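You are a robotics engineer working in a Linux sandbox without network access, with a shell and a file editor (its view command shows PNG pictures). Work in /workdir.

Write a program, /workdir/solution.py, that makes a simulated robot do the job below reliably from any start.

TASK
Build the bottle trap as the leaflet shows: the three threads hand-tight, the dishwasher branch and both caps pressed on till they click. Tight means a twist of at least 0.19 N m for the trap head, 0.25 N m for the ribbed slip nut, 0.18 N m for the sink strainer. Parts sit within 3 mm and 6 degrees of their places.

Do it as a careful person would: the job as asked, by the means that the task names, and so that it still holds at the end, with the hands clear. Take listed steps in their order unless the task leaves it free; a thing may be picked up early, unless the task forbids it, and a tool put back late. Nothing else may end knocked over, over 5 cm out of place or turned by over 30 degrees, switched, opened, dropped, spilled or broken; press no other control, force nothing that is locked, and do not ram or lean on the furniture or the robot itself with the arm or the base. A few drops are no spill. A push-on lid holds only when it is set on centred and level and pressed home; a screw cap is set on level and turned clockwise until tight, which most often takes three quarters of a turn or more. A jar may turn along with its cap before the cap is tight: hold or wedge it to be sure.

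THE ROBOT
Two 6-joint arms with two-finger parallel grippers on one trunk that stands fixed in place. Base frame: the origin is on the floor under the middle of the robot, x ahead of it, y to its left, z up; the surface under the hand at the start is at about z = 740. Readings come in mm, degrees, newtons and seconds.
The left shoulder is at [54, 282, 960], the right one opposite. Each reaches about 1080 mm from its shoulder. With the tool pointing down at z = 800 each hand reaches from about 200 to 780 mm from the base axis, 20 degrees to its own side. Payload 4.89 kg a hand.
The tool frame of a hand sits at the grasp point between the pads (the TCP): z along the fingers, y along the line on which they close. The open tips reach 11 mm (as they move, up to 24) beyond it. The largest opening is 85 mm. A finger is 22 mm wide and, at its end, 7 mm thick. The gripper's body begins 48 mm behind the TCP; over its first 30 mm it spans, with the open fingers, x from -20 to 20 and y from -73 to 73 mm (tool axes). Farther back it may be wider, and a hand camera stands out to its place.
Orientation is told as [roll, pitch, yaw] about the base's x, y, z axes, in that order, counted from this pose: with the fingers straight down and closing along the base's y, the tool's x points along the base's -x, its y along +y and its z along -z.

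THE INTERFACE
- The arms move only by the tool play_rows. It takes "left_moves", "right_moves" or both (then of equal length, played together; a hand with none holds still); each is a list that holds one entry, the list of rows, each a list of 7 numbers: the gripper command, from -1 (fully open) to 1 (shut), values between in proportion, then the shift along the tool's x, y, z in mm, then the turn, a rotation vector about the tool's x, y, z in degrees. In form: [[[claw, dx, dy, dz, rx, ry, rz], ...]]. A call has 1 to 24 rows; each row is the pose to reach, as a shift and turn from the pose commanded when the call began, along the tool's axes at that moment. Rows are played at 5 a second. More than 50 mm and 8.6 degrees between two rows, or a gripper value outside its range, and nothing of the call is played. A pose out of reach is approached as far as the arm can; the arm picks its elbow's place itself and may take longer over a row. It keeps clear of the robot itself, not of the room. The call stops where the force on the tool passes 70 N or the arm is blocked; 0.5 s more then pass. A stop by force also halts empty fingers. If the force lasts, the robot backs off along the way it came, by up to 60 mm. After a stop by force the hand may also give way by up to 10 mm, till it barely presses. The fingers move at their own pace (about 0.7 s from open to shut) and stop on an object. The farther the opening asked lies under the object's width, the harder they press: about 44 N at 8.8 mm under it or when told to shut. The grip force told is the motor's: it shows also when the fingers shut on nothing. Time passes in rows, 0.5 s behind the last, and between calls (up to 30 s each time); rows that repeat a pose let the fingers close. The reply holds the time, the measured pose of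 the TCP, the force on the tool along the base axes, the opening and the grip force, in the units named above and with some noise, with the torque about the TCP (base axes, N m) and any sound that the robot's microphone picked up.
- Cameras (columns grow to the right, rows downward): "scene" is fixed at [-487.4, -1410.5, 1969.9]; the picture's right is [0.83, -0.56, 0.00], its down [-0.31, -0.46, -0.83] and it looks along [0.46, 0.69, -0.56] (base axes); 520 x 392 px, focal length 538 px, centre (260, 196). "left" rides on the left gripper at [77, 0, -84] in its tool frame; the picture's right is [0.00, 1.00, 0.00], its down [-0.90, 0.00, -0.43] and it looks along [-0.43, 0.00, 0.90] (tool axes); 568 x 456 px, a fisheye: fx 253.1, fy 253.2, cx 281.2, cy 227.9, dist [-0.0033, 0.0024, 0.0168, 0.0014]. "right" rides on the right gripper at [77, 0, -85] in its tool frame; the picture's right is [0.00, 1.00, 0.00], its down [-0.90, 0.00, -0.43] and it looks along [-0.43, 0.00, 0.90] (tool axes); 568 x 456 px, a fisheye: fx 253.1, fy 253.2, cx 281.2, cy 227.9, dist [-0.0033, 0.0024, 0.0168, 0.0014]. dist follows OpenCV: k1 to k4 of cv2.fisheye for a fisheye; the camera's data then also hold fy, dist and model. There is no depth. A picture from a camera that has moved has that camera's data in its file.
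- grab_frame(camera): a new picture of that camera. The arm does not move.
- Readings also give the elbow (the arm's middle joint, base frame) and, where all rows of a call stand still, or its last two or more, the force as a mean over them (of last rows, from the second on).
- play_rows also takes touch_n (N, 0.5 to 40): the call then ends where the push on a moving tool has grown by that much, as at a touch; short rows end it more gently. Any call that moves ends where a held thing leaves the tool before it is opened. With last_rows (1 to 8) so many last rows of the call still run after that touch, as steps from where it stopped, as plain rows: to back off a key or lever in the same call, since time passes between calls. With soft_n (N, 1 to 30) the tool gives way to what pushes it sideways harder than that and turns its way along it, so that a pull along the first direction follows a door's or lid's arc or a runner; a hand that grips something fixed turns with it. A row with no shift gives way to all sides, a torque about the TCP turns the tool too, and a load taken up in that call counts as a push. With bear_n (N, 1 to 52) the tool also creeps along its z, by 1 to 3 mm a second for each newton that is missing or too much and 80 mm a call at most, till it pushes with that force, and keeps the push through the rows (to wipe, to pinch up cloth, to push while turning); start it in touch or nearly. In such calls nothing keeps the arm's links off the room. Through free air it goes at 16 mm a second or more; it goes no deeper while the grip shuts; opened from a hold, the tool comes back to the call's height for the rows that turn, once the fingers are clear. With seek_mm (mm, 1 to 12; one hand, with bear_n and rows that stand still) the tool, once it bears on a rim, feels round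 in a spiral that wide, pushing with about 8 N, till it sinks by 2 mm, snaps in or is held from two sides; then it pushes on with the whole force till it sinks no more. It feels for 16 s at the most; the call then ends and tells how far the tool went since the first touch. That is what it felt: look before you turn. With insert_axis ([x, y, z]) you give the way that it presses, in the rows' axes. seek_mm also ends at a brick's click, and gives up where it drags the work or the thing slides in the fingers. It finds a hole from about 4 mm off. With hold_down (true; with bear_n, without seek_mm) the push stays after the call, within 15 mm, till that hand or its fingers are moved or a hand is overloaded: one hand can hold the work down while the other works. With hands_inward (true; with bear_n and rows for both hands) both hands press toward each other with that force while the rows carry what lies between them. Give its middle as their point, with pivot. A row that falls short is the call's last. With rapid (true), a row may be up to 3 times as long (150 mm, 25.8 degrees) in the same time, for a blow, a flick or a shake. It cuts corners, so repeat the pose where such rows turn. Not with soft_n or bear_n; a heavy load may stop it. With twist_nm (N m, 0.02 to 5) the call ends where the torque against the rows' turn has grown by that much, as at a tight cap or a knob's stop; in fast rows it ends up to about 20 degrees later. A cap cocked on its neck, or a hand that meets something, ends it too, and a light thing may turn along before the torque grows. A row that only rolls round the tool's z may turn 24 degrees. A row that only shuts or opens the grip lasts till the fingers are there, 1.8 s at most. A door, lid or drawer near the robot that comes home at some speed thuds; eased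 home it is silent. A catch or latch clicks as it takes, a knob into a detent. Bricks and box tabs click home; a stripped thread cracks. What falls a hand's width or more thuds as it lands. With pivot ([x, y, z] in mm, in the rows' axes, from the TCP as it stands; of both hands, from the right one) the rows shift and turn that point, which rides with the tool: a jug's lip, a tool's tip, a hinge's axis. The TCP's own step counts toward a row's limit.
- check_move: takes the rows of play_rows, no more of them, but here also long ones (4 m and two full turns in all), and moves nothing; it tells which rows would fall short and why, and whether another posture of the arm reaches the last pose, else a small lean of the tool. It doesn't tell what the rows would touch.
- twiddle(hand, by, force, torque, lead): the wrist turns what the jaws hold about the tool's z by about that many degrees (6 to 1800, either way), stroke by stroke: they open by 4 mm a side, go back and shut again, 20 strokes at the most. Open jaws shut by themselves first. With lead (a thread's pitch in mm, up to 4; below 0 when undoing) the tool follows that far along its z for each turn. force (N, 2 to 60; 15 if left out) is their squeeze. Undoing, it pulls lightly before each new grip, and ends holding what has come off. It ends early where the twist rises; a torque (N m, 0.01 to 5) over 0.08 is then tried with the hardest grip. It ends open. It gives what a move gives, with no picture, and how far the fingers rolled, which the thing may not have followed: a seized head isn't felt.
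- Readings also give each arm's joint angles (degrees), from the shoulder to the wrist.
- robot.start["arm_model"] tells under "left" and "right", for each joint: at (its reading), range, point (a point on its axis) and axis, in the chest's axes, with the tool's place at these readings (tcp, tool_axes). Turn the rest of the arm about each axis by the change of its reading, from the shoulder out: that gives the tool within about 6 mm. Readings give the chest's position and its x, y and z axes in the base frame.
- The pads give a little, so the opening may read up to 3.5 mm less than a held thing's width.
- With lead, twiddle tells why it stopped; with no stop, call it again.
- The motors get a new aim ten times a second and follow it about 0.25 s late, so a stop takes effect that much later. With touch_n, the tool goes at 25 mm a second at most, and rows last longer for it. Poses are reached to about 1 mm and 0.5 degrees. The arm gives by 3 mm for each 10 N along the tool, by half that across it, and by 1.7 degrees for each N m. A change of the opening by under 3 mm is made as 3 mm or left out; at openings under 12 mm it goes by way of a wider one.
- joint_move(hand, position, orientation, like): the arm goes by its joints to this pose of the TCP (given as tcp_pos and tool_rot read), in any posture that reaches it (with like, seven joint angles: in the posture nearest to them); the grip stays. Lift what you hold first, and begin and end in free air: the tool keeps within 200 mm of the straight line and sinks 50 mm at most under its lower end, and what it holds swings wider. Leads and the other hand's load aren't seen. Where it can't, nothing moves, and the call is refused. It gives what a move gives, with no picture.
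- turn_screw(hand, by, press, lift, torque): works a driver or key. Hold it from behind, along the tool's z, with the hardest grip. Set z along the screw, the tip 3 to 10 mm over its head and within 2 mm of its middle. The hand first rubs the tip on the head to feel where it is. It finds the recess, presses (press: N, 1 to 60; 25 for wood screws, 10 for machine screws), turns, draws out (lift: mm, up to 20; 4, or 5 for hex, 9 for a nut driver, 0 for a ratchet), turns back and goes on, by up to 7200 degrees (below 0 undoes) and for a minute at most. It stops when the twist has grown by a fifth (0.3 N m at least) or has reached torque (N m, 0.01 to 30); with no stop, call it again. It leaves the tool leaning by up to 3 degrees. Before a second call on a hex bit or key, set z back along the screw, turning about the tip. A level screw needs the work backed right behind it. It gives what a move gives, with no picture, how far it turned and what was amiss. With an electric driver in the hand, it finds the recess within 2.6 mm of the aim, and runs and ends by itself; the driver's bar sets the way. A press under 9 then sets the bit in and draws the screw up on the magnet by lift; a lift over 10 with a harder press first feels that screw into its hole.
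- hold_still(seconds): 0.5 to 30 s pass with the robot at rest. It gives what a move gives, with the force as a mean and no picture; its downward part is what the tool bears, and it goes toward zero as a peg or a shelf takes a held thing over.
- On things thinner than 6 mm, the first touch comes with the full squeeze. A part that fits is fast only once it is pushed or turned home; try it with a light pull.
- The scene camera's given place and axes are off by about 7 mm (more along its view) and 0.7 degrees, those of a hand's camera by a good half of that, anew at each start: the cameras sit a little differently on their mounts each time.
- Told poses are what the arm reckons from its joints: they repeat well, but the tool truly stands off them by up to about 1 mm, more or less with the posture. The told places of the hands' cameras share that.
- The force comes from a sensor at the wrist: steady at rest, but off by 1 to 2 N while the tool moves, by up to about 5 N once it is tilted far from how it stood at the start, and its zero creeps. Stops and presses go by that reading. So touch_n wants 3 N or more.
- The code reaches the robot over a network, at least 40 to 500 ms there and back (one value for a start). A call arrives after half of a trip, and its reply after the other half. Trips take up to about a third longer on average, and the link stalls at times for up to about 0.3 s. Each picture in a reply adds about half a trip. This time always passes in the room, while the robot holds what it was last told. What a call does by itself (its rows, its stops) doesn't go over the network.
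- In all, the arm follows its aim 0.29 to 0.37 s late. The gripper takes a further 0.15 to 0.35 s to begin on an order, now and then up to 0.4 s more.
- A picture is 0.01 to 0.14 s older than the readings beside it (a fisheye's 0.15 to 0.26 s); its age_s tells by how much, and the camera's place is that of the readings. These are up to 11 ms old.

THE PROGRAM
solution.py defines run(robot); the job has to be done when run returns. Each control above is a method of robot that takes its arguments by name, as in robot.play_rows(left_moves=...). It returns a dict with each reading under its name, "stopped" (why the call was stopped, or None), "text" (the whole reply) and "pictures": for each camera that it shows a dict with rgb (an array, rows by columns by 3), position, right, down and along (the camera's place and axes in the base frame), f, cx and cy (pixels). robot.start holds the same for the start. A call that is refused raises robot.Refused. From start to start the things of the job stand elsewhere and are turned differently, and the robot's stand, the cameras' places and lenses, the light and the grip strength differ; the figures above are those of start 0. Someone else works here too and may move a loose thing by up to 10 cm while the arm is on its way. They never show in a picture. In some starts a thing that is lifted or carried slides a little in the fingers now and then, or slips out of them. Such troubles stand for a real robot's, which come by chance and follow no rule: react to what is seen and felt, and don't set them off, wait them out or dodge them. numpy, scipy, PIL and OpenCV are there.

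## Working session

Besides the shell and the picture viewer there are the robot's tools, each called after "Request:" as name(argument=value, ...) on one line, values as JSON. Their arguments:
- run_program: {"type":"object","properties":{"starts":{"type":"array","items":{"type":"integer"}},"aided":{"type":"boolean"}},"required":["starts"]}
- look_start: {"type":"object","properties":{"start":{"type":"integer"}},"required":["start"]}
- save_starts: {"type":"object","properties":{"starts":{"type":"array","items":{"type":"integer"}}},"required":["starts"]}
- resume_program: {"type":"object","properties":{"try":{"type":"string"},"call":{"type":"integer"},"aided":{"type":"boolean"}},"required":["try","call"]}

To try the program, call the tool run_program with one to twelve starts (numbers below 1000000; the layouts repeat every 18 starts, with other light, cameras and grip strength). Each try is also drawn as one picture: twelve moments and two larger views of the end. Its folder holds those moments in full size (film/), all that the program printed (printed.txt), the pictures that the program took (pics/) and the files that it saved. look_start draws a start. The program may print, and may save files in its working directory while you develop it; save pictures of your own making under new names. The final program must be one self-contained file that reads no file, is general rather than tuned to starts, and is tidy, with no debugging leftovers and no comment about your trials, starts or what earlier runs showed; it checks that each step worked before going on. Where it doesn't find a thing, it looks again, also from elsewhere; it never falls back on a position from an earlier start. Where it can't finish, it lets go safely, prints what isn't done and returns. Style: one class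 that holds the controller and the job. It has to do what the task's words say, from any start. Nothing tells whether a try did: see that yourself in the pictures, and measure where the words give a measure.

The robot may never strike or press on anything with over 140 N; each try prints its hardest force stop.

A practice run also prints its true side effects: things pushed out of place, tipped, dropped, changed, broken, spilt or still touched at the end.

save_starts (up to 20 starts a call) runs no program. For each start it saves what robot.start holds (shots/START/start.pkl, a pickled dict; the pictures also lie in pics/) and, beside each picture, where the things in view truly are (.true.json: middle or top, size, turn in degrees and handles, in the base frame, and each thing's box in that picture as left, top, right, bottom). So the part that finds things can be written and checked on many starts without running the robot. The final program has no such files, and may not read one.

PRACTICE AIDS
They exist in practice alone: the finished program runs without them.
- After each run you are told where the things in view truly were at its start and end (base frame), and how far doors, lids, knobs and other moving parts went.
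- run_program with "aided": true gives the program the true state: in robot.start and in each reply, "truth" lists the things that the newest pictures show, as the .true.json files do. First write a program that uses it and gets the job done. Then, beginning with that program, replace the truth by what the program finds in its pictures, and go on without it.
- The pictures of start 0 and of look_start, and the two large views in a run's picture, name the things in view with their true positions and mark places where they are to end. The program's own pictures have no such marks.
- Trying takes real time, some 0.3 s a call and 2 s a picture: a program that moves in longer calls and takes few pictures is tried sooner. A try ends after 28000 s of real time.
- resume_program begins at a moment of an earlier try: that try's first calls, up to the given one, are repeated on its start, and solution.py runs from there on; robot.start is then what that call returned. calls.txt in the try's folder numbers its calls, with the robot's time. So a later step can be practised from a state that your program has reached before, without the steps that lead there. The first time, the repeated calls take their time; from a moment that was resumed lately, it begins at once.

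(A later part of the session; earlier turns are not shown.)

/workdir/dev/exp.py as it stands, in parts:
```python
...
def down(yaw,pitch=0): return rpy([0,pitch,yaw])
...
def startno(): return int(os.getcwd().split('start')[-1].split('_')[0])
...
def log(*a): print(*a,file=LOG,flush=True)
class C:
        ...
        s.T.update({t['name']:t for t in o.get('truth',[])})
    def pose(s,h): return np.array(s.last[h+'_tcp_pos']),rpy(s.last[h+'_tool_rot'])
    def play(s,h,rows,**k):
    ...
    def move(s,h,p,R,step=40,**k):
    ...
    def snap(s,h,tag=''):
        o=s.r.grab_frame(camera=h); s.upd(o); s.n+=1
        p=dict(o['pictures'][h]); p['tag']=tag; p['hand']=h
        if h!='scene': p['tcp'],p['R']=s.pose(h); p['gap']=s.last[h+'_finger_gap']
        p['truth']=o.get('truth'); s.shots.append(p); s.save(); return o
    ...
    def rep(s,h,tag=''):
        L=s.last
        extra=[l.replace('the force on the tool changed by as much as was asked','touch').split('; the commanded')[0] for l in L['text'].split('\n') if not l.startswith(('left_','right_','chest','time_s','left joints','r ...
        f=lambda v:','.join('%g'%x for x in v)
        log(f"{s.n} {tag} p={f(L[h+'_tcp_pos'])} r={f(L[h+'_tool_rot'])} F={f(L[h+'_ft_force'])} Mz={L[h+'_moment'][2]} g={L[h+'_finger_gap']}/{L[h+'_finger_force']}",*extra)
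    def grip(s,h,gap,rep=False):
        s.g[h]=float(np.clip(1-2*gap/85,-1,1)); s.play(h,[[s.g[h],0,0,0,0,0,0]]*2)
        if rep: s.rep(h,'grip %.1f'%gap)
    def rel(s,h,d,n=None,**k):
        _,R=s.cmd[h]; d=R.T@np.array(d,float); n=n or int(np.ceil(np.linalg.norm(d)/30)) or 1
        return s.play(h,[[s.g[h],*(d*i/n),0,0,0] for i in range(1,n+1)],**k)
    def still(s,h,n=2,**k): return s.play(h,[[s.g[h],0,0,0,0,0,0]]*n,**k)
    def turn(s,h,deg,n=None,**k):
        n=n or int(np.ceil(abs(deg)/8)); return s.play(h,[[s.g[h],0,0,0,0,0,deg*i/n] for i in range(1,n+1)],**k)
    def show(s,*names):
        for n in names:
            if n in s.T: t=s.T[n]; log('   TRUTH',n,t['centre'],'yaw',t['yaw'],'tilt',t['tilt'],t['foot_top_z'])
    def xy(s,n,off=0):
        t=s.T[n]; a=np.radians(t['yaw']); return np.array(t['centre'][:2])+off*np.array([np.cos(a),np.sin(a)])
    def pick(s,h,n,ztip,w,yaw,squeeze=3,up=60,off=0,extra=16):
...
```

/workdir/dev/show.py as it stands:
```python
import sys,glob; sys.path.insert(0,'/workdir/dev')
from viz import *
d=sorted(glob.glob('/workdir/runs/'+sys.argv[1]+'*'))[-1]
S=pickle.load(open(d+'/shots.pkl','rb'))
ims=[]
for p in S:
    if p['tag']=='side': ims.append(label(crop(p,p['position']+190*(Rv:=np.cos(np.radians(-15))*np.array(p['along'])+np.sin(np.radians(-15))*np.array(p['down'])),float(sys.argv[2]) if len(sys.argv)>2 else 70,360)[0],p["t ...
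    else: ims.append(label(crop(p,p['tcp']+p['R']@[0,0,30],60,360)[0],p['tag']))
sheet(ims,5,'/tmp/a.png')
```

```bash
cd /workdir; for s in 14 32 50; do cat runs/008_start$s/log.txt | sed 's/   TRUTH[a-z ]*//' | sed 's/r=[^ ]* //' | cut -c1-110 | paste -sd' ' | sed 's/ \([0-9]* \(up\|grip\)\)/\n\1/g'; done; python3 dev/show.py 008_start14 50
```

```text
7 grip 45.0 p=494.6,250.4,774 F=0.3,-0.1,0 Mz=0.02 g=50.0/16.9  tip 752.763820644353
10 grip 45.0 p=494.8,250.3,780.2 F=0.1,0.1,-0.2 Mz=0.0 g=50.0/18.5  tip 758.9638206443531
12 up p=494.7,250.5,781.4 F=-0.1,-0.2,-0.5 Mz=-0.01 g=48.1/9.8 [494.0, 250.0, 764.0] yaw -90.0 tilt 1 [761.0, 767.0]
13 up p=494.5,250.4,782.2 F=-0.2,0.3,-0.3 Mz=-0.01 g=48.4/9.9 [494.0, 250.0, 764.0] yaw -90.0 tilt 1 [761.0, 768.0]
14 up p=494.7,250.5,783.4 F=0,0,-0.2 Mz=0.0 g=48.1/9.0 [494.0, 250.0, 765.0] yaw -91.0 tilt 2 [761.0, 768.0]
16 up p=494.6,250.3,784.3 F=0.3,-0.1,-0.4 Mz=-0.01 g=48.8/12.5 [494.0, 250.0, 765.0] yaw -90.0 tilt 3 [760.0, 769.0]
17 up p=494.5,250.2,786.4 F=-0.2,0,-0.4 Mz=-0.01 g=48.1/8.9 [494.0, 250.0, 765.0] yaw -90.0 tilt 4 [760.0, 770.0]
18 up p=494.6,250.2,786.6 F=0,0,-0.1 Mz=-0.01 g=44.8/0.0 stopped in row 1 (left hand): the held thing left the [491.0, 250.0, 764.0] yaw -90.0 tilt 8 [758.0, 771.0]
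20 up p=494.7,250.2,787.8 F=0.2,0.2,-0.3 Mz=-0.02 g=44.8/0.0 [491.0, 250.0, 764.0] yaw -90.0 tilt 8 [758.0, 771.0]
23 grip 45.0 p=494.6,250.3,782.1 F=0.3,-0.1,0 Mz=-0.01 g=44.8/0.1  tip 760.863820644353
25 up p=494.7,250.3,783.1 F=0.2,-0.2,-0.3 Mz=-0.01 g=44.8/0.0 [488.0, 250.0, 764.0] yaw -90.0 tilt 20 [752.0, 775.0]
26 up p=494.8,250.2,784 F=-0.2,-0.3,-0.1 Mz=-0.01 g=44.8/0.0 [488.0, 250.0, 764.0] yaw -90.0 tilt 20 [752.0, 775.0]
27 up p=494.7,250.2,786.1 F=0,-0.1,-0.2 Mz=0.0 g=44.8/0.0 [488.0, 250.0, 764.0] yaw -90.0 tilt 20 [752.0, 775.0]
29 up p=494.6,250.2,787 F=0.1,0.2,-0.7 Mz=0.0 g=44.8/0.1 [488.0, 250.0, 764.0] yaw -90.0 tilt 20 [752.0, 775.0]
30 up p=494.8,250.2,788.2 F=-0.1,-0.1,-0.7 Mz=-0.01 g=44.8/0.1 [488.0, 250.0, 764.0] yaw -90.0 tilt 20 [752.0, 775.0]
31 up p=494.8,250.3,789.3 F=0.1,-0.1,-0.7 Mz=0.0 g=44.8/0.1 [488.0, 250.0, 764.0] yaw -90.0 tilt 20 [752.0, 775.0]
33 up p=494.8,250.4,790.1 F=-0.2,-0.4,-0.4 Mz=0.0 g=44.8/0.1 [488.0, 250.0, 764.0] yaw -90.0 tilt 20 [752.0, 775.0]
7 grip 36.0 p=484.3,-140,776 F=0.1,0.3,0.2 Mz=0.0 g=40.5/18.2  tip 753.2920687536788
10 grip 36.0 p=484.9,-140.5,781.6 F=0,0.2,0.1 Mz=0.0 g=40.5/18.0  tip 758.8920687536788
12 up p=484.9,-140.5,782.7 F=0.1,0.2,0 Mz=0.0 g=40.5/18.1 [485.0, -140.0, 765.0] yaw -90.0 tilt 0 [761.0, 769.0]
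13 up p=485,-140.5,784.3 F=-0.3,0.1,0.1 Mz=-0.01 g=40.5/18.3 [485.0, -140.0, 767.0] yaw -90.0 tilt 0 [763.0, 771.0]
14 up p=484.9,-140.6,785.3 F=-0.2,0.1,-0.1 Mz=-0.01 g=40.5/18.6 [485.0, -140.0, 768.0] yaw -90.0 tilt 0 [764.0, 772.0]
16 up p=484.8,-140.4,786.2 F=-0.3,0.3,-0.2 Mz=0.0 g=40.5/18.6 [485.0, -140.0, 769.0] yaw -90.0 tilt 0 [765.0, 773.0]
17 up p=484.8,-140.5,787.5 F=-0.1,0.1,0 Mz=0.0 g=40.5/18.1 [485.0, -140.0, 770.0] yaw -90.0 tilt 0 [766.0, 774.0]
18 up p=485,-140.5,789.1 F=-0.4,0.2,0 Mz=0.0 g=40.5/18.3 [485.0, -140.0, 772.0] yaw -90.0 tilt 0 [768.0, 776.0]
20 up p=484.9,-140.4,790.4 F=-0.2,-0.2,0 Mz=0.01 g=40.5/19.1 [485.0, -140.0, 773.0] yaw -90.0 tilt 0 [769.0, 777.0]
STOP stopped in row 3 (right hand): the force on the tool passed its limit at 70 N (the readings are from afte
4 grip 43.0 p=591.3,-306.3,812.7 F=-0.7,-0.9,3.4 Mz=-0.05 g=43.1/0.0 stops so far: 1, the hardest at 70 N  tip 791.1008116944236
7 grip 43.0 p=590.4,-304.8,803.5 F=-3.5,-3.3,52.1 Mz=-0.2 g=43.1/0.0 stops so far: 1, the hardest at 70 N  tip 781.9008116944235
8 up p=590.6,-304.2,803.7 F=-3.7,-3.4,51.5 Mz=-0.21 g=43.1/0.0 stops so far: 1, the hardest at 70 N [585.0, -300.0, 763.0] yaw -90.0 tilt 0 [760.0, 767.0]
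9 up p=590,-304,803.9 F=-3.6,-4.1,48.1 Mz=-0.2 g=43.1/0.0 stops so far: 1, the hardest at 70 N [585.0, -300.0, 763.0] yaw -90.0 tilt 0 [760.0, 767.0]
10 up p=589.7,-304.3,804 F=-3.1,-3.7,46.8 Mz=-0.18 g=43.1/0.0 stops so far: 1, the hardest at 70 N [585.0, -300.0, 763.0] yaw -90.0 tilt 0 [760.0, 767.0]
11 up p=590.1,-303.5,804.3 F=-2.8,-3.7,44.9 Mz=-0.18 g=43.1/0.1 stops so far: 1, the hardest at 70 N [585.0, -300.0, 763.0] yaw -90.0 tilt 0 [760.0, 767.0]
12 up p=589.5,-303.8,804.3 F=-2.8,-3.9,43.2 Mz=-0.16 g=43.1/0.1 stops so far: 1, the hardest at 70 N [585.0, -300.0, 763.0] yaw -90.0 tilt 0 [760.0, 767.0]
13 up p=589.1,-302.8,804.8 F=-2.8,-3.3,41.2 Mz=-0.16 g=43.1/0.1 stops so far: 1, the hardest at 70 N [585.0, -300.0, 763.0] yaw -90.0 tilt 0 [760.0, 767.0]
14 up p=589.2,-303.6,805.1 F=-2.3,-3.9,39.1 Mz=-0.15 g=43.1/0.1 stops so far: 1, the hardest at 70 N [585.0, -300.0, 763.0] yaw -90.0 tilt 0 [760.0, 767.0]
17 grip 43.0 p=590.3,-304.4,803.6 F=-3.3,-4,50.6 Mz=-0.19 g=43.1/0.1 stops so far: 1, the hardest at 70 N  tip 782.0008116944234
18 up p=589.7,-303.5,804.1 F=-2.9,-3.5,47.5 Mz=-0.18 g=43.1/0.1 stops so far: 1, the hardest at 70 N [585.0, -300.0, 763.0] yaw -90.0 tilt 0 [760.0, 767.0]
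19 up p=589.3,-303.9,804.3 F=-2.8,-3.7,45.2 Mz=-0.16 g=43.1/0.0 stops so far: 1, the hardest at 70 N [585.0, -300.0, 763.0] yaw -90.0 tilt 0 [760.0, 767.0]
20 up p=589.4,-303.5,804.5 F=-2.6,-3.4,44.6 Mz=-0.18 g=43.1/0.1 stops so far: 1, the hardest at 70 N [585.0, -300.0, 763.0] yaw -90.0 tilt 0 [760.0, 767.0]
21 up p=589.4,-303.6,804.7 F=-2.7,-3.2,40.9 Mz=-0.13 g=43.1/0.0 stops so far: 1, the hardest at 70 N [585.0, -300.0, 763.0] yaw -90.0 tilt 0 [760.0, 767.0]
22 up p=589.4,-303.6,804.7 F=-2.6,-2.9,40.7 Mz=-0.15 g=43.1/0.0 stops so far: 1, the hardest at 70 N [585.0, -300.0, 763.0] yaw -90.0 tilt 0 [760.0, 767.0]
23 up p=589.1,-302.8,805.3 F=-2.4,-2.8,38 Mz=-0.13 g=43.1/0.0 stops so far: 1, the hardest at 70 N [585.0, -300.0, 763.0] yaw -90.0 tilt 0 [760.0, 767.0]
24 up p=589.5,-302.8,805.6 F=-2.3,-3.3,36.4 Mz=-0.12 g=43.1/0.0 stops so far: 1, the hardest at 70 N [585.0, -300.0, 763.0] yaw -90.0 tilt 0 [760.0, 767.0]
```

View /tmp/a.png

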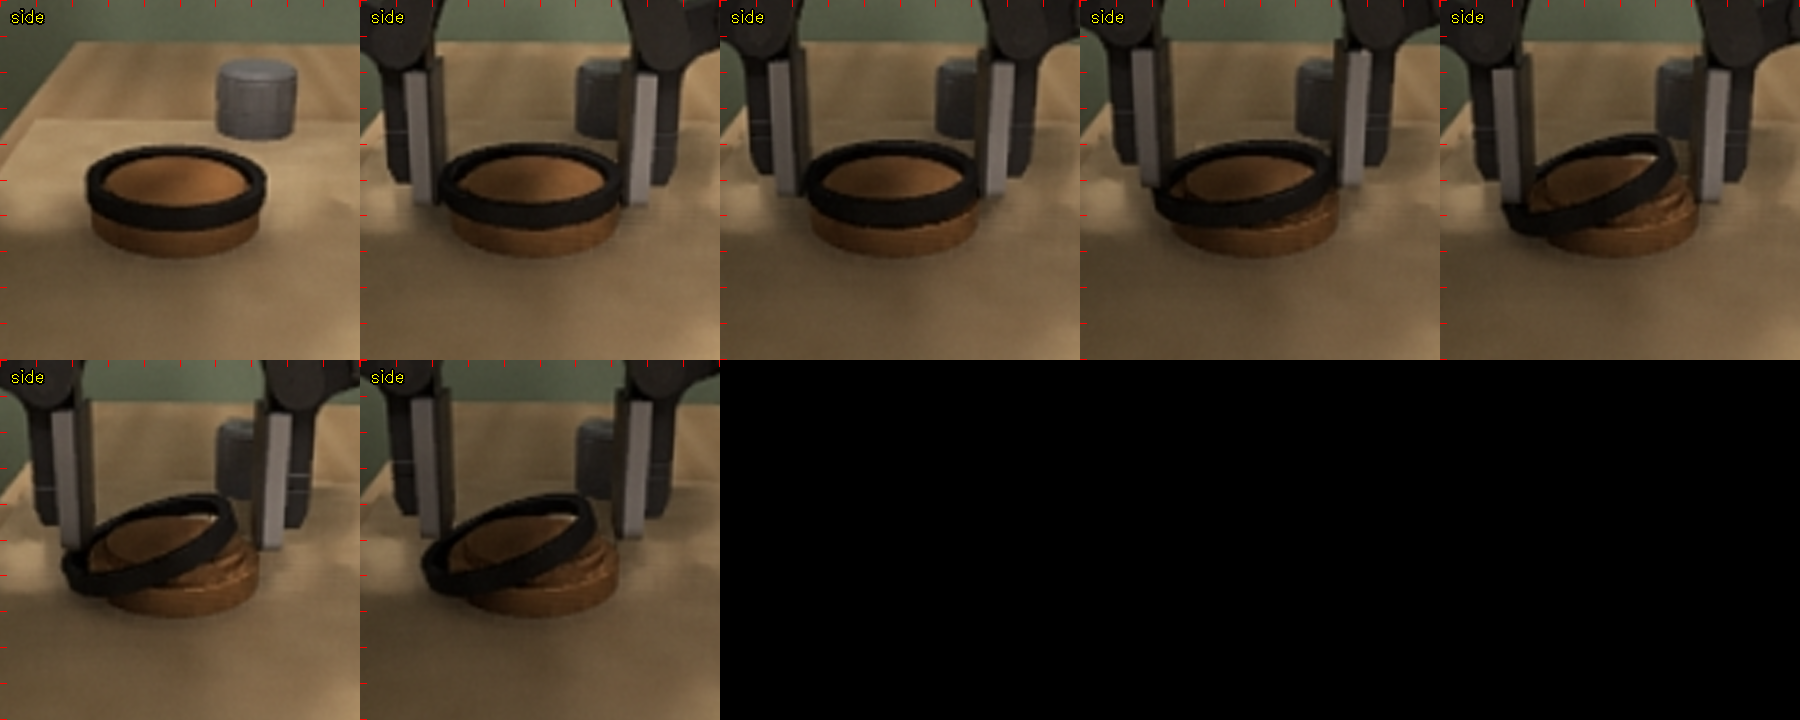

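```bash
cd /workdir; cat > solution.py <<'E'
import sys,time; sys.path.insert(0,'/workdir/dev')
from exp import *
def run(robot):
    c=C(robot); h='left'; t0=time.time(); k=startno()//18
    S=c.xy('trap bowl stand')
    c.move(h,[650,122,950],down(0))
    z=c.pick(h,'catch cup',818-9,42,90,up=100)
    c.move(h,[*S,z+85],down(0))
    c.rel(h,[0,0,-85],n=20,touch_n=4)
    c.grip(h,60); c.rel(h,[0,0,60]); c.show('catch cup')
    z=c.pick(h,'bowl seal',[753,755,753][k],50,0,squeeze=[2,3,5][k],up=100); c.snap(h,'held')
    c.move(h,[*S,z+90],down(0)); c.rep(h,'above'); c.show('bowl seal')
    if c.T['bowl seal']['centre'][2]<800: return
    c.rel(h,[0,0,-25],n=20,touch_n=4); c.rep(h,'seal on'); c.show('bowl seal')
    c.grip(h,65); c.rel(h,[0,0,60]); c.show('bowl seal'); c.snap(h,'held')
    z=c.pick(h,'trap head',826-11,40,90,squeeze=10,up=110,off=-31.5)
    y0=[90,150,30][k%3]
    c.move(h,[*S,z+95],down(y0))
    c.rel(h,[0,0,-45],n=20,touch_n=5); c.rep(h,'head on'); log('head base z',c.pose(h)[0][2]-z+752)
    tot=0
    for i in range(12):
        y=c.last[h+'_tool_rot'][2]
        if y<-85:
            p=c.pose(h)[0]; c.grip(h,56); c.turn(h,-240,n=12); c.move(h,[*S,p[2]],c.cmd[h][1]); c.grip(h,30); y=c.last[h+'_tool_rot'][2]
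        o=c.turn(h,60,bear_n=10,twist_nm=0.1); tot+=y-c.last[h+'_tool_rot'][2]; c.rep(h,'turn %d'%tot)
        if o['stopped']: break
    c.still(h); c.rep(h); c.show('trap head','trap bowl stand','bowl seal')
    for i in range(12):
        o=c.turn(h,4); c.rep(h,'more')
        if c.last[h+'_moment'][2]>0.45: break
    c.grip(h,70,True); c.show('trap head','trap bowl stand','bowl seal')
    log('real',time.time()-t0)
E
```

```text
(no output)
```

Request:
run_program(starts=[14,32,50], aided=true)

```text
start 14: the program ran to its end; ended at 43 s after 25 calls; force stops 0; side effects: none; picture: runs/009_start14/film.png
truly, at the start (base frame, mm): catch cup middle [699.0, 122.0, 785.0], turned 156.0 degrees; bowl seal middle [495.0, 250.0, 763.0], turned -90.0 degrees; vent float middle [552.0, 164.0, 764.0], turned 35.0 degrees; dip tube middle [606.0, -375.0, 822.0], turned 21.0 degrees; slip washer middle [485.0, -140.0, 764.0], turned -90.0 degrees; strainer gasket middle [585.0, -300.0, 763.0], turned -90.0 degrees; strainer insert middle [685.0, -220.0, 770.0], turned -90.0 degrees; trap head middle [595.0, 248.0, 789.0], turned -90.0 degrees; vent cap middle [526.0, 337.0, 765.0], turned -159.0 degrees; ribbed slip nut middle [477.0, -234.0, 763.0], turned 79.0 degrees; dishwasher branch middle [498.0, -49.0, 779.0], turned -63.0 degrees; spigot cap middle [676.0, -377.0, 750.0], turned 52.0 degrees; sink strainer middle [683.0, -121.0, 772.0], turned 95.0 degrees; trap bowl stand middle [635.0, 0.0, 791.0], turned -90.0 degrees; trap parts board middle [690.0, 0.0, 761.0], turned -90.0 degrees; yellow dish towel middle [820.0, -491.0, 769.0], its own corners [[933.0, -545.0, 746.0], [835.0, -499.0, 741.0], [741.0, -443.0, 741.0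], [850.0, -430.0, 741.0]], 16% lying open
truly, at the end (base frame, mm): catch cup middle [635.0, 0.0, 807.0], turned 66.0 degrees; bowl seal middle [495.0, 249.0, 763.0], turned -90.0 degrees; vent float middle [552.0, 164.0, 764.0], turned 35.0 degrees; dip tube middle [606.0, -375.0, 822.0], turned 21.0 degrees; slip washer middle [485.0, -140.0, 764.0], turned -90.0 degrees; strainer gasket middle [585.0, -300.0, 763.0], turned -90.0 degrees; strainer insert middle [685.0, -220.0, 770.0], turned -90.0 degrees; trap head middle [595.0, 248.0, 789.0], turned -90.0 degrees; vent cap middle [526.0, 337.0, 765.0], turned -159.0 degrees; ribbed slip nut middle [477.0, -234.0, 763.0], turned 79.0 degrees; dishwasher branch middle [498.0, -49.0, 779.0], turned -63.0 degrees; spigot cap middle [676.0, -377.0, 750.0], turned 52.0 degrees; sink strainer middle [683.0, -121.0, 772.0], turned 95.0 degrees; trap bowl stand middle [635.0, 0.0, 791.0], turned -90.0 degrees; trap parts board middle [690.0, 0.0, 761.0], turned -90.0 degrees; leaflet middle [839.0, 0.0, 885.0], turned -90.0 degrees

start 32: the program ran to its end; ended at 38 s after 23 calls; force stops 0; side effects: none; picture: runs/009_start32/film.png
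truly, at the start (base frame, mm): catch cup middle [699.0, 122.0, 785.0], turned 156.0 degrees; bowl seal middle [495.0, 250.0, 763.0], turned -90.0 degrees; vent float middle [552.0, 164.0, 764.0], turned 35.0 degrees; dip tube middle [606.0, -375.0, 822.0], turned 21.0 degrees; slip washer middle [485.0, -140.0, 764.0], turned -90.0 degrees; strainer gasket middle [585.0, -300.0, 763.0], turned -90.0 degrees; strainer insert middle [685.0, -220.0, 770.0], turned -90.0 degrees; trap head middle [595.0, 249.0, 789.0], turned -90.0 degrees; vent cap middle [526.0, 337.0, 765.0], turned -159.0 degrees; ribbed slip nut middle [477.0, -234.0, 763.0], turned 79.0 degrees; dishwasher branch middle [498.0, -49.0, 779.0], turned -63.0 degrees; spigot cap middle [676.0, -377.0, 750.0], turned 52.0 degrees; sink strainer middle [683.0, -121.0, 772.0], turned 95.0 degrees; trap bowl stand middle [635.0, 0.0, 791.0], turned -90.0 degrees; trap parts board middle [690.0, 0.0, 761.0], turned -90.0 degrees; leaflet middle [839.0, 0.0, 885.0], turned -90.0 degrees
truly, at the end (base frame, mm): catch cup middle [635.0, 0.0, 807.0], turned 70.0 degrees; bowl seal middle [495.0, 250.0, 763.0], turned -90.0 degrees; vent float middle [552.0, 164.0, 764.0], turned 35.0 degrees; dip tube middle [606.0, -375.0, 822.0], turned 21.0 degrees; slip washer middle [485.0, -140.0, 764.0], turned -90.0 degrees; strainer gasket middle [585.0, -300.0, 763.0], turned -90.0 degrees; strainer insert middle [685.0, -220.0, 770.0], turned -90.0 degrees; trap head middle [595.0, 249.0, 789.0], turned -90.0 degrees; vent cap middle [526.0, 337.0, 765.0], turned -159.0 degrees; ribbed slip nut middle [477.0, -234.0, 763.0], turned 79.0 degrees; dishwasher branch middle [498.0, -49.0, 779.0], turned -63.0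 degrees; spigot cap middle [676.0, -377.0, 750.0], turned 52.0 degrees; sink strainer middle [683.0, -121.0, 772.0], turned 95.0 degrees; trap bowl stand middle [635.0, 0.0, 791.0], turned -90.0 degrees; trap parts board middle [690.0, 0.0, 761.0], turned -90.0 degrees; leaflet middle [839.0, 0.0, 885.0], turned -90.0 degrees

start 50: the program ran to its end; ended at 44 s after 24 calls; force stops 0; side effects: none; picture: runs/009_start50/film.png
truly, at the start (base frame, mm): catch cup middle [699.0, 122.0, 785.0], turned 156.0 degrees; bowl seal middle [495.0, 250.0, 763.0], turned -90.0 degrees; vent float middle [552.0, 164.0, 764.0], turned 35.0 degrees; dip tube middle [606.0, -375.0, 822.0], turned 21.0 degrees; slip washer middle [485.0, -140.0, 764.0], turned -90.0 degrees; strainer gasket middle [585.0, -300.0, 763.0], turned -90.0 degrees; strainer insert middle [685.0, -220.0, 770.0], turned -90.0 degrees; trap head middle [595.0, 249.0, 789.0], turned -90.0 degrees; vent cap middle [526.0, 337.0, 765.0], turned -159.0 degrees; ribbed slip nut middle [477.0, -234.0, 763.0], turned 79.0 degrees; dishwasher branch middle [498.0, -49.0, 779.0], turned -63.0 degrees; spigot cap middle [676.0, -377.0, 750.0], turned 52.0 degrees; sink strainer middle [683.0, -121.0, 772.0], turned 95.0 degrees; trap bowl stand middle [635.0, 0.0, 791.0], turned -90.0 degrees; trap parts board middle [690.0, 0.0, 761.0], turned -90.0 degrees; leaflet middle [839.0, 0.0, 885.0], turned -90.0 degrees
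truly, at the end (base frame, mm): catch cup middle [635.0, 0.0, 807.0], turned 66.0 degrees; bowl seal middle [495.0, 250.0, 763.0], turned -90.0 degrees; vent float middle [552.0, 164.0, 764.0], turned 35.0 degrees; dip tube middle [606.0, -375.0, 822.0], turned 21.0 degrees; slip washer middle [485.0, -140.0, 764.0], turned -90.0 degrees; strainer gasket middle [585.0, -300.0, 763.0], turned -90.0 degrees; strainer insert middle [685.0, -220.0, 770.0], turned -90.0 degrees; trap head middle [595.0, 249.0, 789.0], turned -90.0 degrees; vent cap middle [526.0, 337.0, 765.0], turned -159.0 degrees; ribbed slip nut middle [477.0, -234.0, 763.0], turned 79.0 degrees; dishwasher branch middle [498.0, -49.0, 779.0], turned -63.0 degrees; spigot cap middle [676.0, -377.0, 750.0], turned 52.0 degrees; sink strainer middle [683.0, -121.0, 772.0], turned 95.0 degrees; trap bowl stand middle [635.0, 0.0, 791.0], turned -90.0 degrees; trap parts board middle [690.0, 0.0, 761.0], turned -90.0 degrees; leaflet middle [839.0, 0.0, 885.0], turned -90.0 degrees
```

```bash
cd /workdir; for s in 14 32 50; do tail -n +5 runs/009_start$s/log.txt | sed 's/r=[^,]*,[^,]*,/yaw=/; s/ F=[^,]*,[^,]*,/ Fz=/' | cut -c1-150; done
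```

```text
20 grip 48.0 p=494.2,249.6,775 yaw=-0.3 Fz=-0.2 Mz=0.01 g=49.7/6.1
21 lifted bowl seal p=494.4,249.5,786.5 yaw=-0.3 Fz=-0.4 Mz=-0.02 g=48.1/0.2 stopped in row 4 (left hand): the held thing left the tool
   TRUTH bowl seal [495.0, 249.0, 765.0] yaw -90.0 tilt 0 [762.0, 768.0]
25 above p=635.4,0.2,864.8 yaw=-0.3 Fz=-0.3 Mz=-0.01 g=47.5/0.0
   TRUTH bowl seal [495.0, 249.0, 763.0] yaw -90.0 tilt 0 [760.0, 766.0]
19 grip 47.0 p=495.7,249.9,776.3 yaw=0 Fz=0.1 Mz=-0.01 g=50.0/9.7
20 lifted bowl seal p=495.6,249.9,788.2 yaw=0 Fz=-0.6 Mz=-0.03 g=45.9/0.1 stopped in row 4 (left hand): the held thing left the tool
   TRUTH bowl seal [495.0, 250.0, 763.0] yaw -90.0 tilt 0 [760.0, 766.0]
23 above p=635.6,-0.4,866.3 yaw=0 Fz=-0.2 Mz=-0.03 g=45.9/0.0
   TRUTH bowl seal [495.0, 250.0, 763.0] yaw -90.0 tilt 0 [760.0, 766.0]
20 grip 45.0 p=495.8,250,775.1 yaw=0.2 Fz=0.2 Mz=0.01 g=49.9/16.0
21 lifted bowl seal p=495.9,249.7,786.7 yaw=0.2 Fz=-0.6 Mz=0.0 g=45.1/2.6 stopped in row 4 (left hand): the held thing left the tool
   TRUTH bowl seal [495.0, 250.0, 765.0] yaw -90.0 tilt 1 [762.0, 769.0]
24 above p=636.1,-0.5,864.9 yaw=0.2 Fz=0 Mz=0.0 g=44.4/0.0
   TRUTH bowl seal [495.0, 250.0, 763.0] yaw -90.0 tilt 0 [760.0, 766.0]
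```

```bash
cd /workdir; ls; ls runs; cat dev/exp.py; cat solution.py; cat dev/viz.py; cat dev/show.py
```

```text
dev
pics
runs
shots
solution.py
start0
002_start0
003_start0
004_start14
005_start14
006_start14
006_start32
006_start50
007_start14
007_start32
007_start50
008_start14
008_start32
008_start50
009_start14
009_start32
009_start50
import numpy as np, os, sys, pickle, cv2, time
from scipy.spatial.transform import Rotation as Rot
R0=np.diag([-1.,1,-1]); CAM=np.array([77,0,-84.])
def rpy(a): return Rot.from_euler('xyz',a,degrees=True).as_matrix()@R0
def down(yaw,pitch=0): return rpy([0,pitch,yaw])
def tip(gap): return 10.7+np.sqrt(57.15**2-(gap/2-5)**2)-43.0
def startno(): return int(os.getcwd().split('start')[-1].split('_')[0])
LOG=open('log.txt','w')
def log(*a): print(*a,file=LOG,flush=True)
class C:
    def __init__(s,robot):
        s.r=robot; s.last=robot.start; s.shots=[]; s.T={}; s.n=0
        s.g={h:(1-2*s.last[h+'_finger_gap']/85 if s.last[h+'_finger_force']<3 else 1) for h in('left','right')}
        s.g={h:float(np.clip(v,-1,1)) for h,v in s.g.items()}
        s.cmd={h:s.pose(h) for h in('left','right')}; s.upd(robot.start)
    def upd(s,o):
        s.T.update({t['name']:t for t in o.get('truth',[])})
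    def pose(s,h): return np.array(s.last[h+'_tcp_pos']),rpy(s.last[h+'_tool_rot'])
    def play(s,h,rows,**k):
        p,R=s.cmd[h]; s.n+=1
        s.last=s.r.play_rows(**{h+'_moves':[[list(map(float,r)) for r in rows]]},**k); s.upd(s.last)
        r=np.array(rows[-1],float); pc=p+R@r[1:4]; Rc=R@Rot.from_rotvec(r[4:],degrees=True).as_matrix()
        q,Q=s.pose(h)
        if s.last['stopped'] or 'bear_n' in k:
            z=Rc[:,2]; pc=pc+z*((q-pc)@z)
            Rc=Rc@Rot.from_rotvec([0,0,Rot.from_matrix(Rc.T@Q).as_rotvec()[2]]).as_matrix()
        if np.linalg.norm(q-pc)>1.5 and np.linalg.norm(s.last[h+'_ft_force'])<4: pc=q
        s.cmd[h]=(pc,Rc)
        return s.last
    def move(s,h,p,R,step=40,**k):
        for _ in range(6):
            p0,Ra=s.cmd[h]
            d=Ra.T@(np.array(p)-p0); w=Rot.from_matrix(Ra.T@R).as_rotvec(degrees=True)
            n=int(max(1,np.ceil(np.linalg.norm(d)/step),np.ceil(np.linalg.norm(w)/8.4)))
            rows=[[s.g[h],*(d*i/n),*(w*i/n)] for i in range(1,min(n,23)+1)]
            s.play(h,rows+[rows[-1]],**k)
            if s.last['stopped']: log('STOP',s.last['stopped']); break
            if np.linalg.norm(s.cmd[h][0]-p)<0.1 and n<=23: break
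    def snap(s,h,tag=''):
        o=s.r.grab_frame(camera=h); s.upd(o); s.n+=1
        p=dict(o['pictures'][h]); p['tag']=tag; p['hand']=h
        if h!='scene': p['tcp'],p['R']=s.pose(h); p['gap']=s.last[h+'_finger_gap']
        p['truth']=o.get('truth'); s.shots.append(p); s.save(); return o
    def save(s): pickle.dump(s.shots,open('shots.pkl','wb'))
    def look(s,h,t,yaw,elev,dist,tag='',snap=True):
        R=down(yaw,-(90-elev)+10)
        v=Rot.from_euler('z',yaw,degrees=True).apply([np.cos(np.radians(elev)),0,-np.sin(np.radians(elev))])
        s.move(h,np.array(t)-v*dist-R@CAM,R)
        if snap: return s.snap(h,tag)
    def rep(s,h,tag=''):
        L=s.last
        extra=[l.replace('the force on the tool changed by as much as was asked','touch').split('; the commanded')[0] for l in L['text'].split('\n') if not l.startswith(('left_','right_','chest','time_s','left joints','right joints'))]
        f=lambda v:','.join('%g'%x for x in v)
        log(f"{s.n} {tag} p={f(L[h+'_tcp_pos'])} r={f(L[h+'_tool_rot'])} F={f(L[h+'_ft_force'])} Mz={L[h+'_moment'][2]} g={L[h+'_finger_gap']}/{L[h+'_finger_force']}",*extra)
    def grip(s,h,gap,rep=False):
        s.g[h]=float(np.clip(1-2*gap/85,-1,1)); s.play(h,[[s.g[h],0,0,0,0,0,0]]*2)
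        if rep: s.rep(h,'grip %.1f'%gap)
    def rel(s,h,d,n=None,**k):
        _,R=s.cmd[h]; d=R.T@np.array(d,float); n=n or int(np.ceil(np.linalg.norm(d)/30)) or 1
        return s.play(h,[[s.g[h],*(d*i/n),0,0,0] for i in range(1,n+1)],**k)
    def still(s,h,n=2,**k): return s.play(h,[[s.g[h],0,0,0,0,0,0]]*n,**k)
    def turn(s,h,deg,n=None,**k):
        n=n or int(np.ceil(abs(deg)/8)); return s.play(h,[[s.g[h],0,0,0,0,0,deg*i/n] for i in range(1,n+1)],**k)
    def show(s,*names):
        for n in names:
            if n in s.T: t=s.T[n]; log('   TRUTH',n,t['centre'],'yaw',t['yaw'],'tilt',t['tilt'],t['foot_top_z'])
    def xy(s,n,off=0):
        t=s.T[n]; a=np.radians(t['yaw']); return np.array(t['centre'][:2])+off*np.array([np.cos(a),np.sin(a)])
    def pick(s,h,n,ztip,w,yaw,squeeze=3,up=60,off=0,extra=16):
        z=ztip+tip(w); s.g[h]=1-2*min(85,w+extra)/85
        p,R=s.cmd[h]
        s.move(h,[*s.xy(n,off),max(p[2],z+60)],down(yaw)); s.move(h,[*s.xy(n,off),z+50],down(yaw)); s.still(h)
        s.move(h,[*s.xy(n,off),z+40],down(yaw))
        s.move(h,[*s.xy(n,off),z],down(yaw)); s.grip(h,w-squeeze,True); z=s.pose(h)[0][2]
        s.rel(h,[0,0,12],n=4); s.rep(h,'lifted '+n); s.show(n)
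        s.rel(h,[0,0,up-12]); return z
import sys,time; sys.path.insert(0,'/workdir/dev')
from exp import *
def run(robot):
    c=C(robot); h='left'; t0=time.time(); k=startno()//18
    S=c.xy('trap bowl stand')
    c.move(h,[650,122,950],down(0))
    z=c.pick(h,'catch cup',818-9,42,90,up=100)
    c.move(h,[*S,z+85],down(0))
    c.rel(h,[0,0,-85],n=20,touch_n=4)
    c.grip(h,60); c.rel(h,[0,0,60]); c.show('catch cup')
    z=c.pick(h,'bowl seal',[753,755,753][k],50,0,squeeze=[2,3,5][k],up=100); c.snap(h,'held')
    c.move(h,[*S,z+90],down(0)); c.rep(h,'above'); c.show('bowl seal')
    if c.T['bowl seal']['centre'][2]<800: return
    c.rel(h,[0,0,-25],n=20,touch_n=4); c.rep(h,'seal on'); c.show('bowl seal')
    c.grip(h,65); c.rel(h,[0,0,60]); c.show('bowl seal'); c.snap(h,'held')
    z=c.pick(h,'trap head',826-11,40,90,squeeze=10,up=110,off=-31.5)
    y0=[90,150,30][k%3]
    c.move(h,[*S,z+95],down(y0))
    c.rel(h,[0,0,-45],n=20,touch_n=5); c.rep(h,'head on'); log('head base z',c.pose(h)[0][2]-z+752)
    tot=0
    for i in range(12):
        y=c.last[h+'_tool_rot'][2]
        if y<-85:
            p=c.pose(h)[0]; c.grip(h,56); c.turn(h,-240,n=12); c.move(h,[*S,p[2]],c.cmd[h][1]); c.grip(h,30); y=c.last[h+'_tool_rot'][2]
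        o=c.turn(h,60,bear_n=10,twist_nm=0.1); tot+=y-c.last[h+'_tool_rot'][2]; c.rep(h,'turn %d'%tot)
        if o['stopped']: break
    c.still(h); c.rep(h); c.show('trap head','trap bowl stand','bowl seal')
    for i in range(12):
        o=c.turn(h,4); c.rep(h,'more')
        if c.last[h+'_moment'][2]>0.45: break
    c.grip(h,70,True); c.show('trap head','trap bowl stand','bowl seal')
    log('real',time.time()-t0)
import numpy as np, cv2, pickle
def proj(p,X):
    X=np.asarray(X,float); A=np.array([p['right'],p['down'],p['along']])
    c=(X-p['position'])@A.T
    r=np.hypot(c[...,0],c[...,1])+1e-12; th=np.arctan2(r,c[...,2]); k=p['dist']; t2=th*th
    td=th*(1+t2*(k[0]+t2*(k[1]+t2*(k[2]+t2*k[3]))))
    return np.stack([p['f']*td*c[...,0]/r+p['cx'],p['fy']*td*c[...,1]/r+p['cy']],-1)
def crop(p,t,half=50,n=440,grid=True):
    t=np.array(t,float); v=t-p['position']; v/=np.linalg.norm(v)
    r=-np.array(p['right']); r=r-v*(r@v); r/=np.linalg.norm(r); d=np.cross(v,r)
    a=np.linspace(-half,half,n)
    X=t+a[None,:,None]*r+a[:,None,None]*d
    uv=proj(p,X).astype(np.float32)
    im=cv2.remap(p['rgb'],uv[...,0],uv[...,1],cv2.INTER_CUBIC)[...,::-1].copy()
    def P(X):
        X=np.asarray(X,float)-p['position']; D=np.linalg.norm(t-p['position']); s=D/(X@v)
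        return np.stack([(X@r)*s,(X@d)*s],-1)/half*(n-1)/2+(n-1)/2
    if grid:
        for k in range(-int(half//10),int(half//10)+1):
            u=int(round((k*10/half+1)*(n-1)/2)); cv2.line(im,(u,0),(u,6),(0,0,255),1); cv2.line(im,(0,u),(6,u),(0,0,255),1)
    return im,P
def sheet(ims,cols,path):
    h=max(i.shape[0] for i in ims); w=max(i.shape[1] for i in ims)
    ims=[cv2.copyMakeBorder(i,0,h-i.shape[0],0,w-i.shape[1],0) for i in ims]
    while len(ims)%cols: ims.append(np.zeros_like(ims[0]))
    cv2.imwrite(path,np.vstack([np.hstack(ims[i:i+cols]) for i in range(0,len(ims),cols)]))
def label(im,s):
    cv2.putText(im,s,(10,22),0,0.55,(0,0,0),3); cv2.putText(im,s,(10,22),0,0.55,(0,255,255),1); return im
import sys,glob; sys.path.insert(0,'/workdir/dev')
from viz import *
d=sorted(glob.glob('/workdir/runs/'+sys.argv[1]+'*'))[-1]
S=pickle.load(open(d+'/shots.pkl','rb'))
ims=[]
for p in S:
    if p['tag']=='side': ims.append(label(crop(p,p['position']+190*(Rv:=np.cos(np.radians(-15))*np.array(p['along'])+np.sin(np.radians(-15))*np.array(p['down'])),float(sys.argv[2]) if len(sys.argv)>2 else 70,360)[0],p["tag"]))
    else: ims.append(label(crop(p,p['tcp']+p['R']@[0,0,30],60,360)[0],p['tag']))
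sheet(ims,5,'/tmp/a.png')
```

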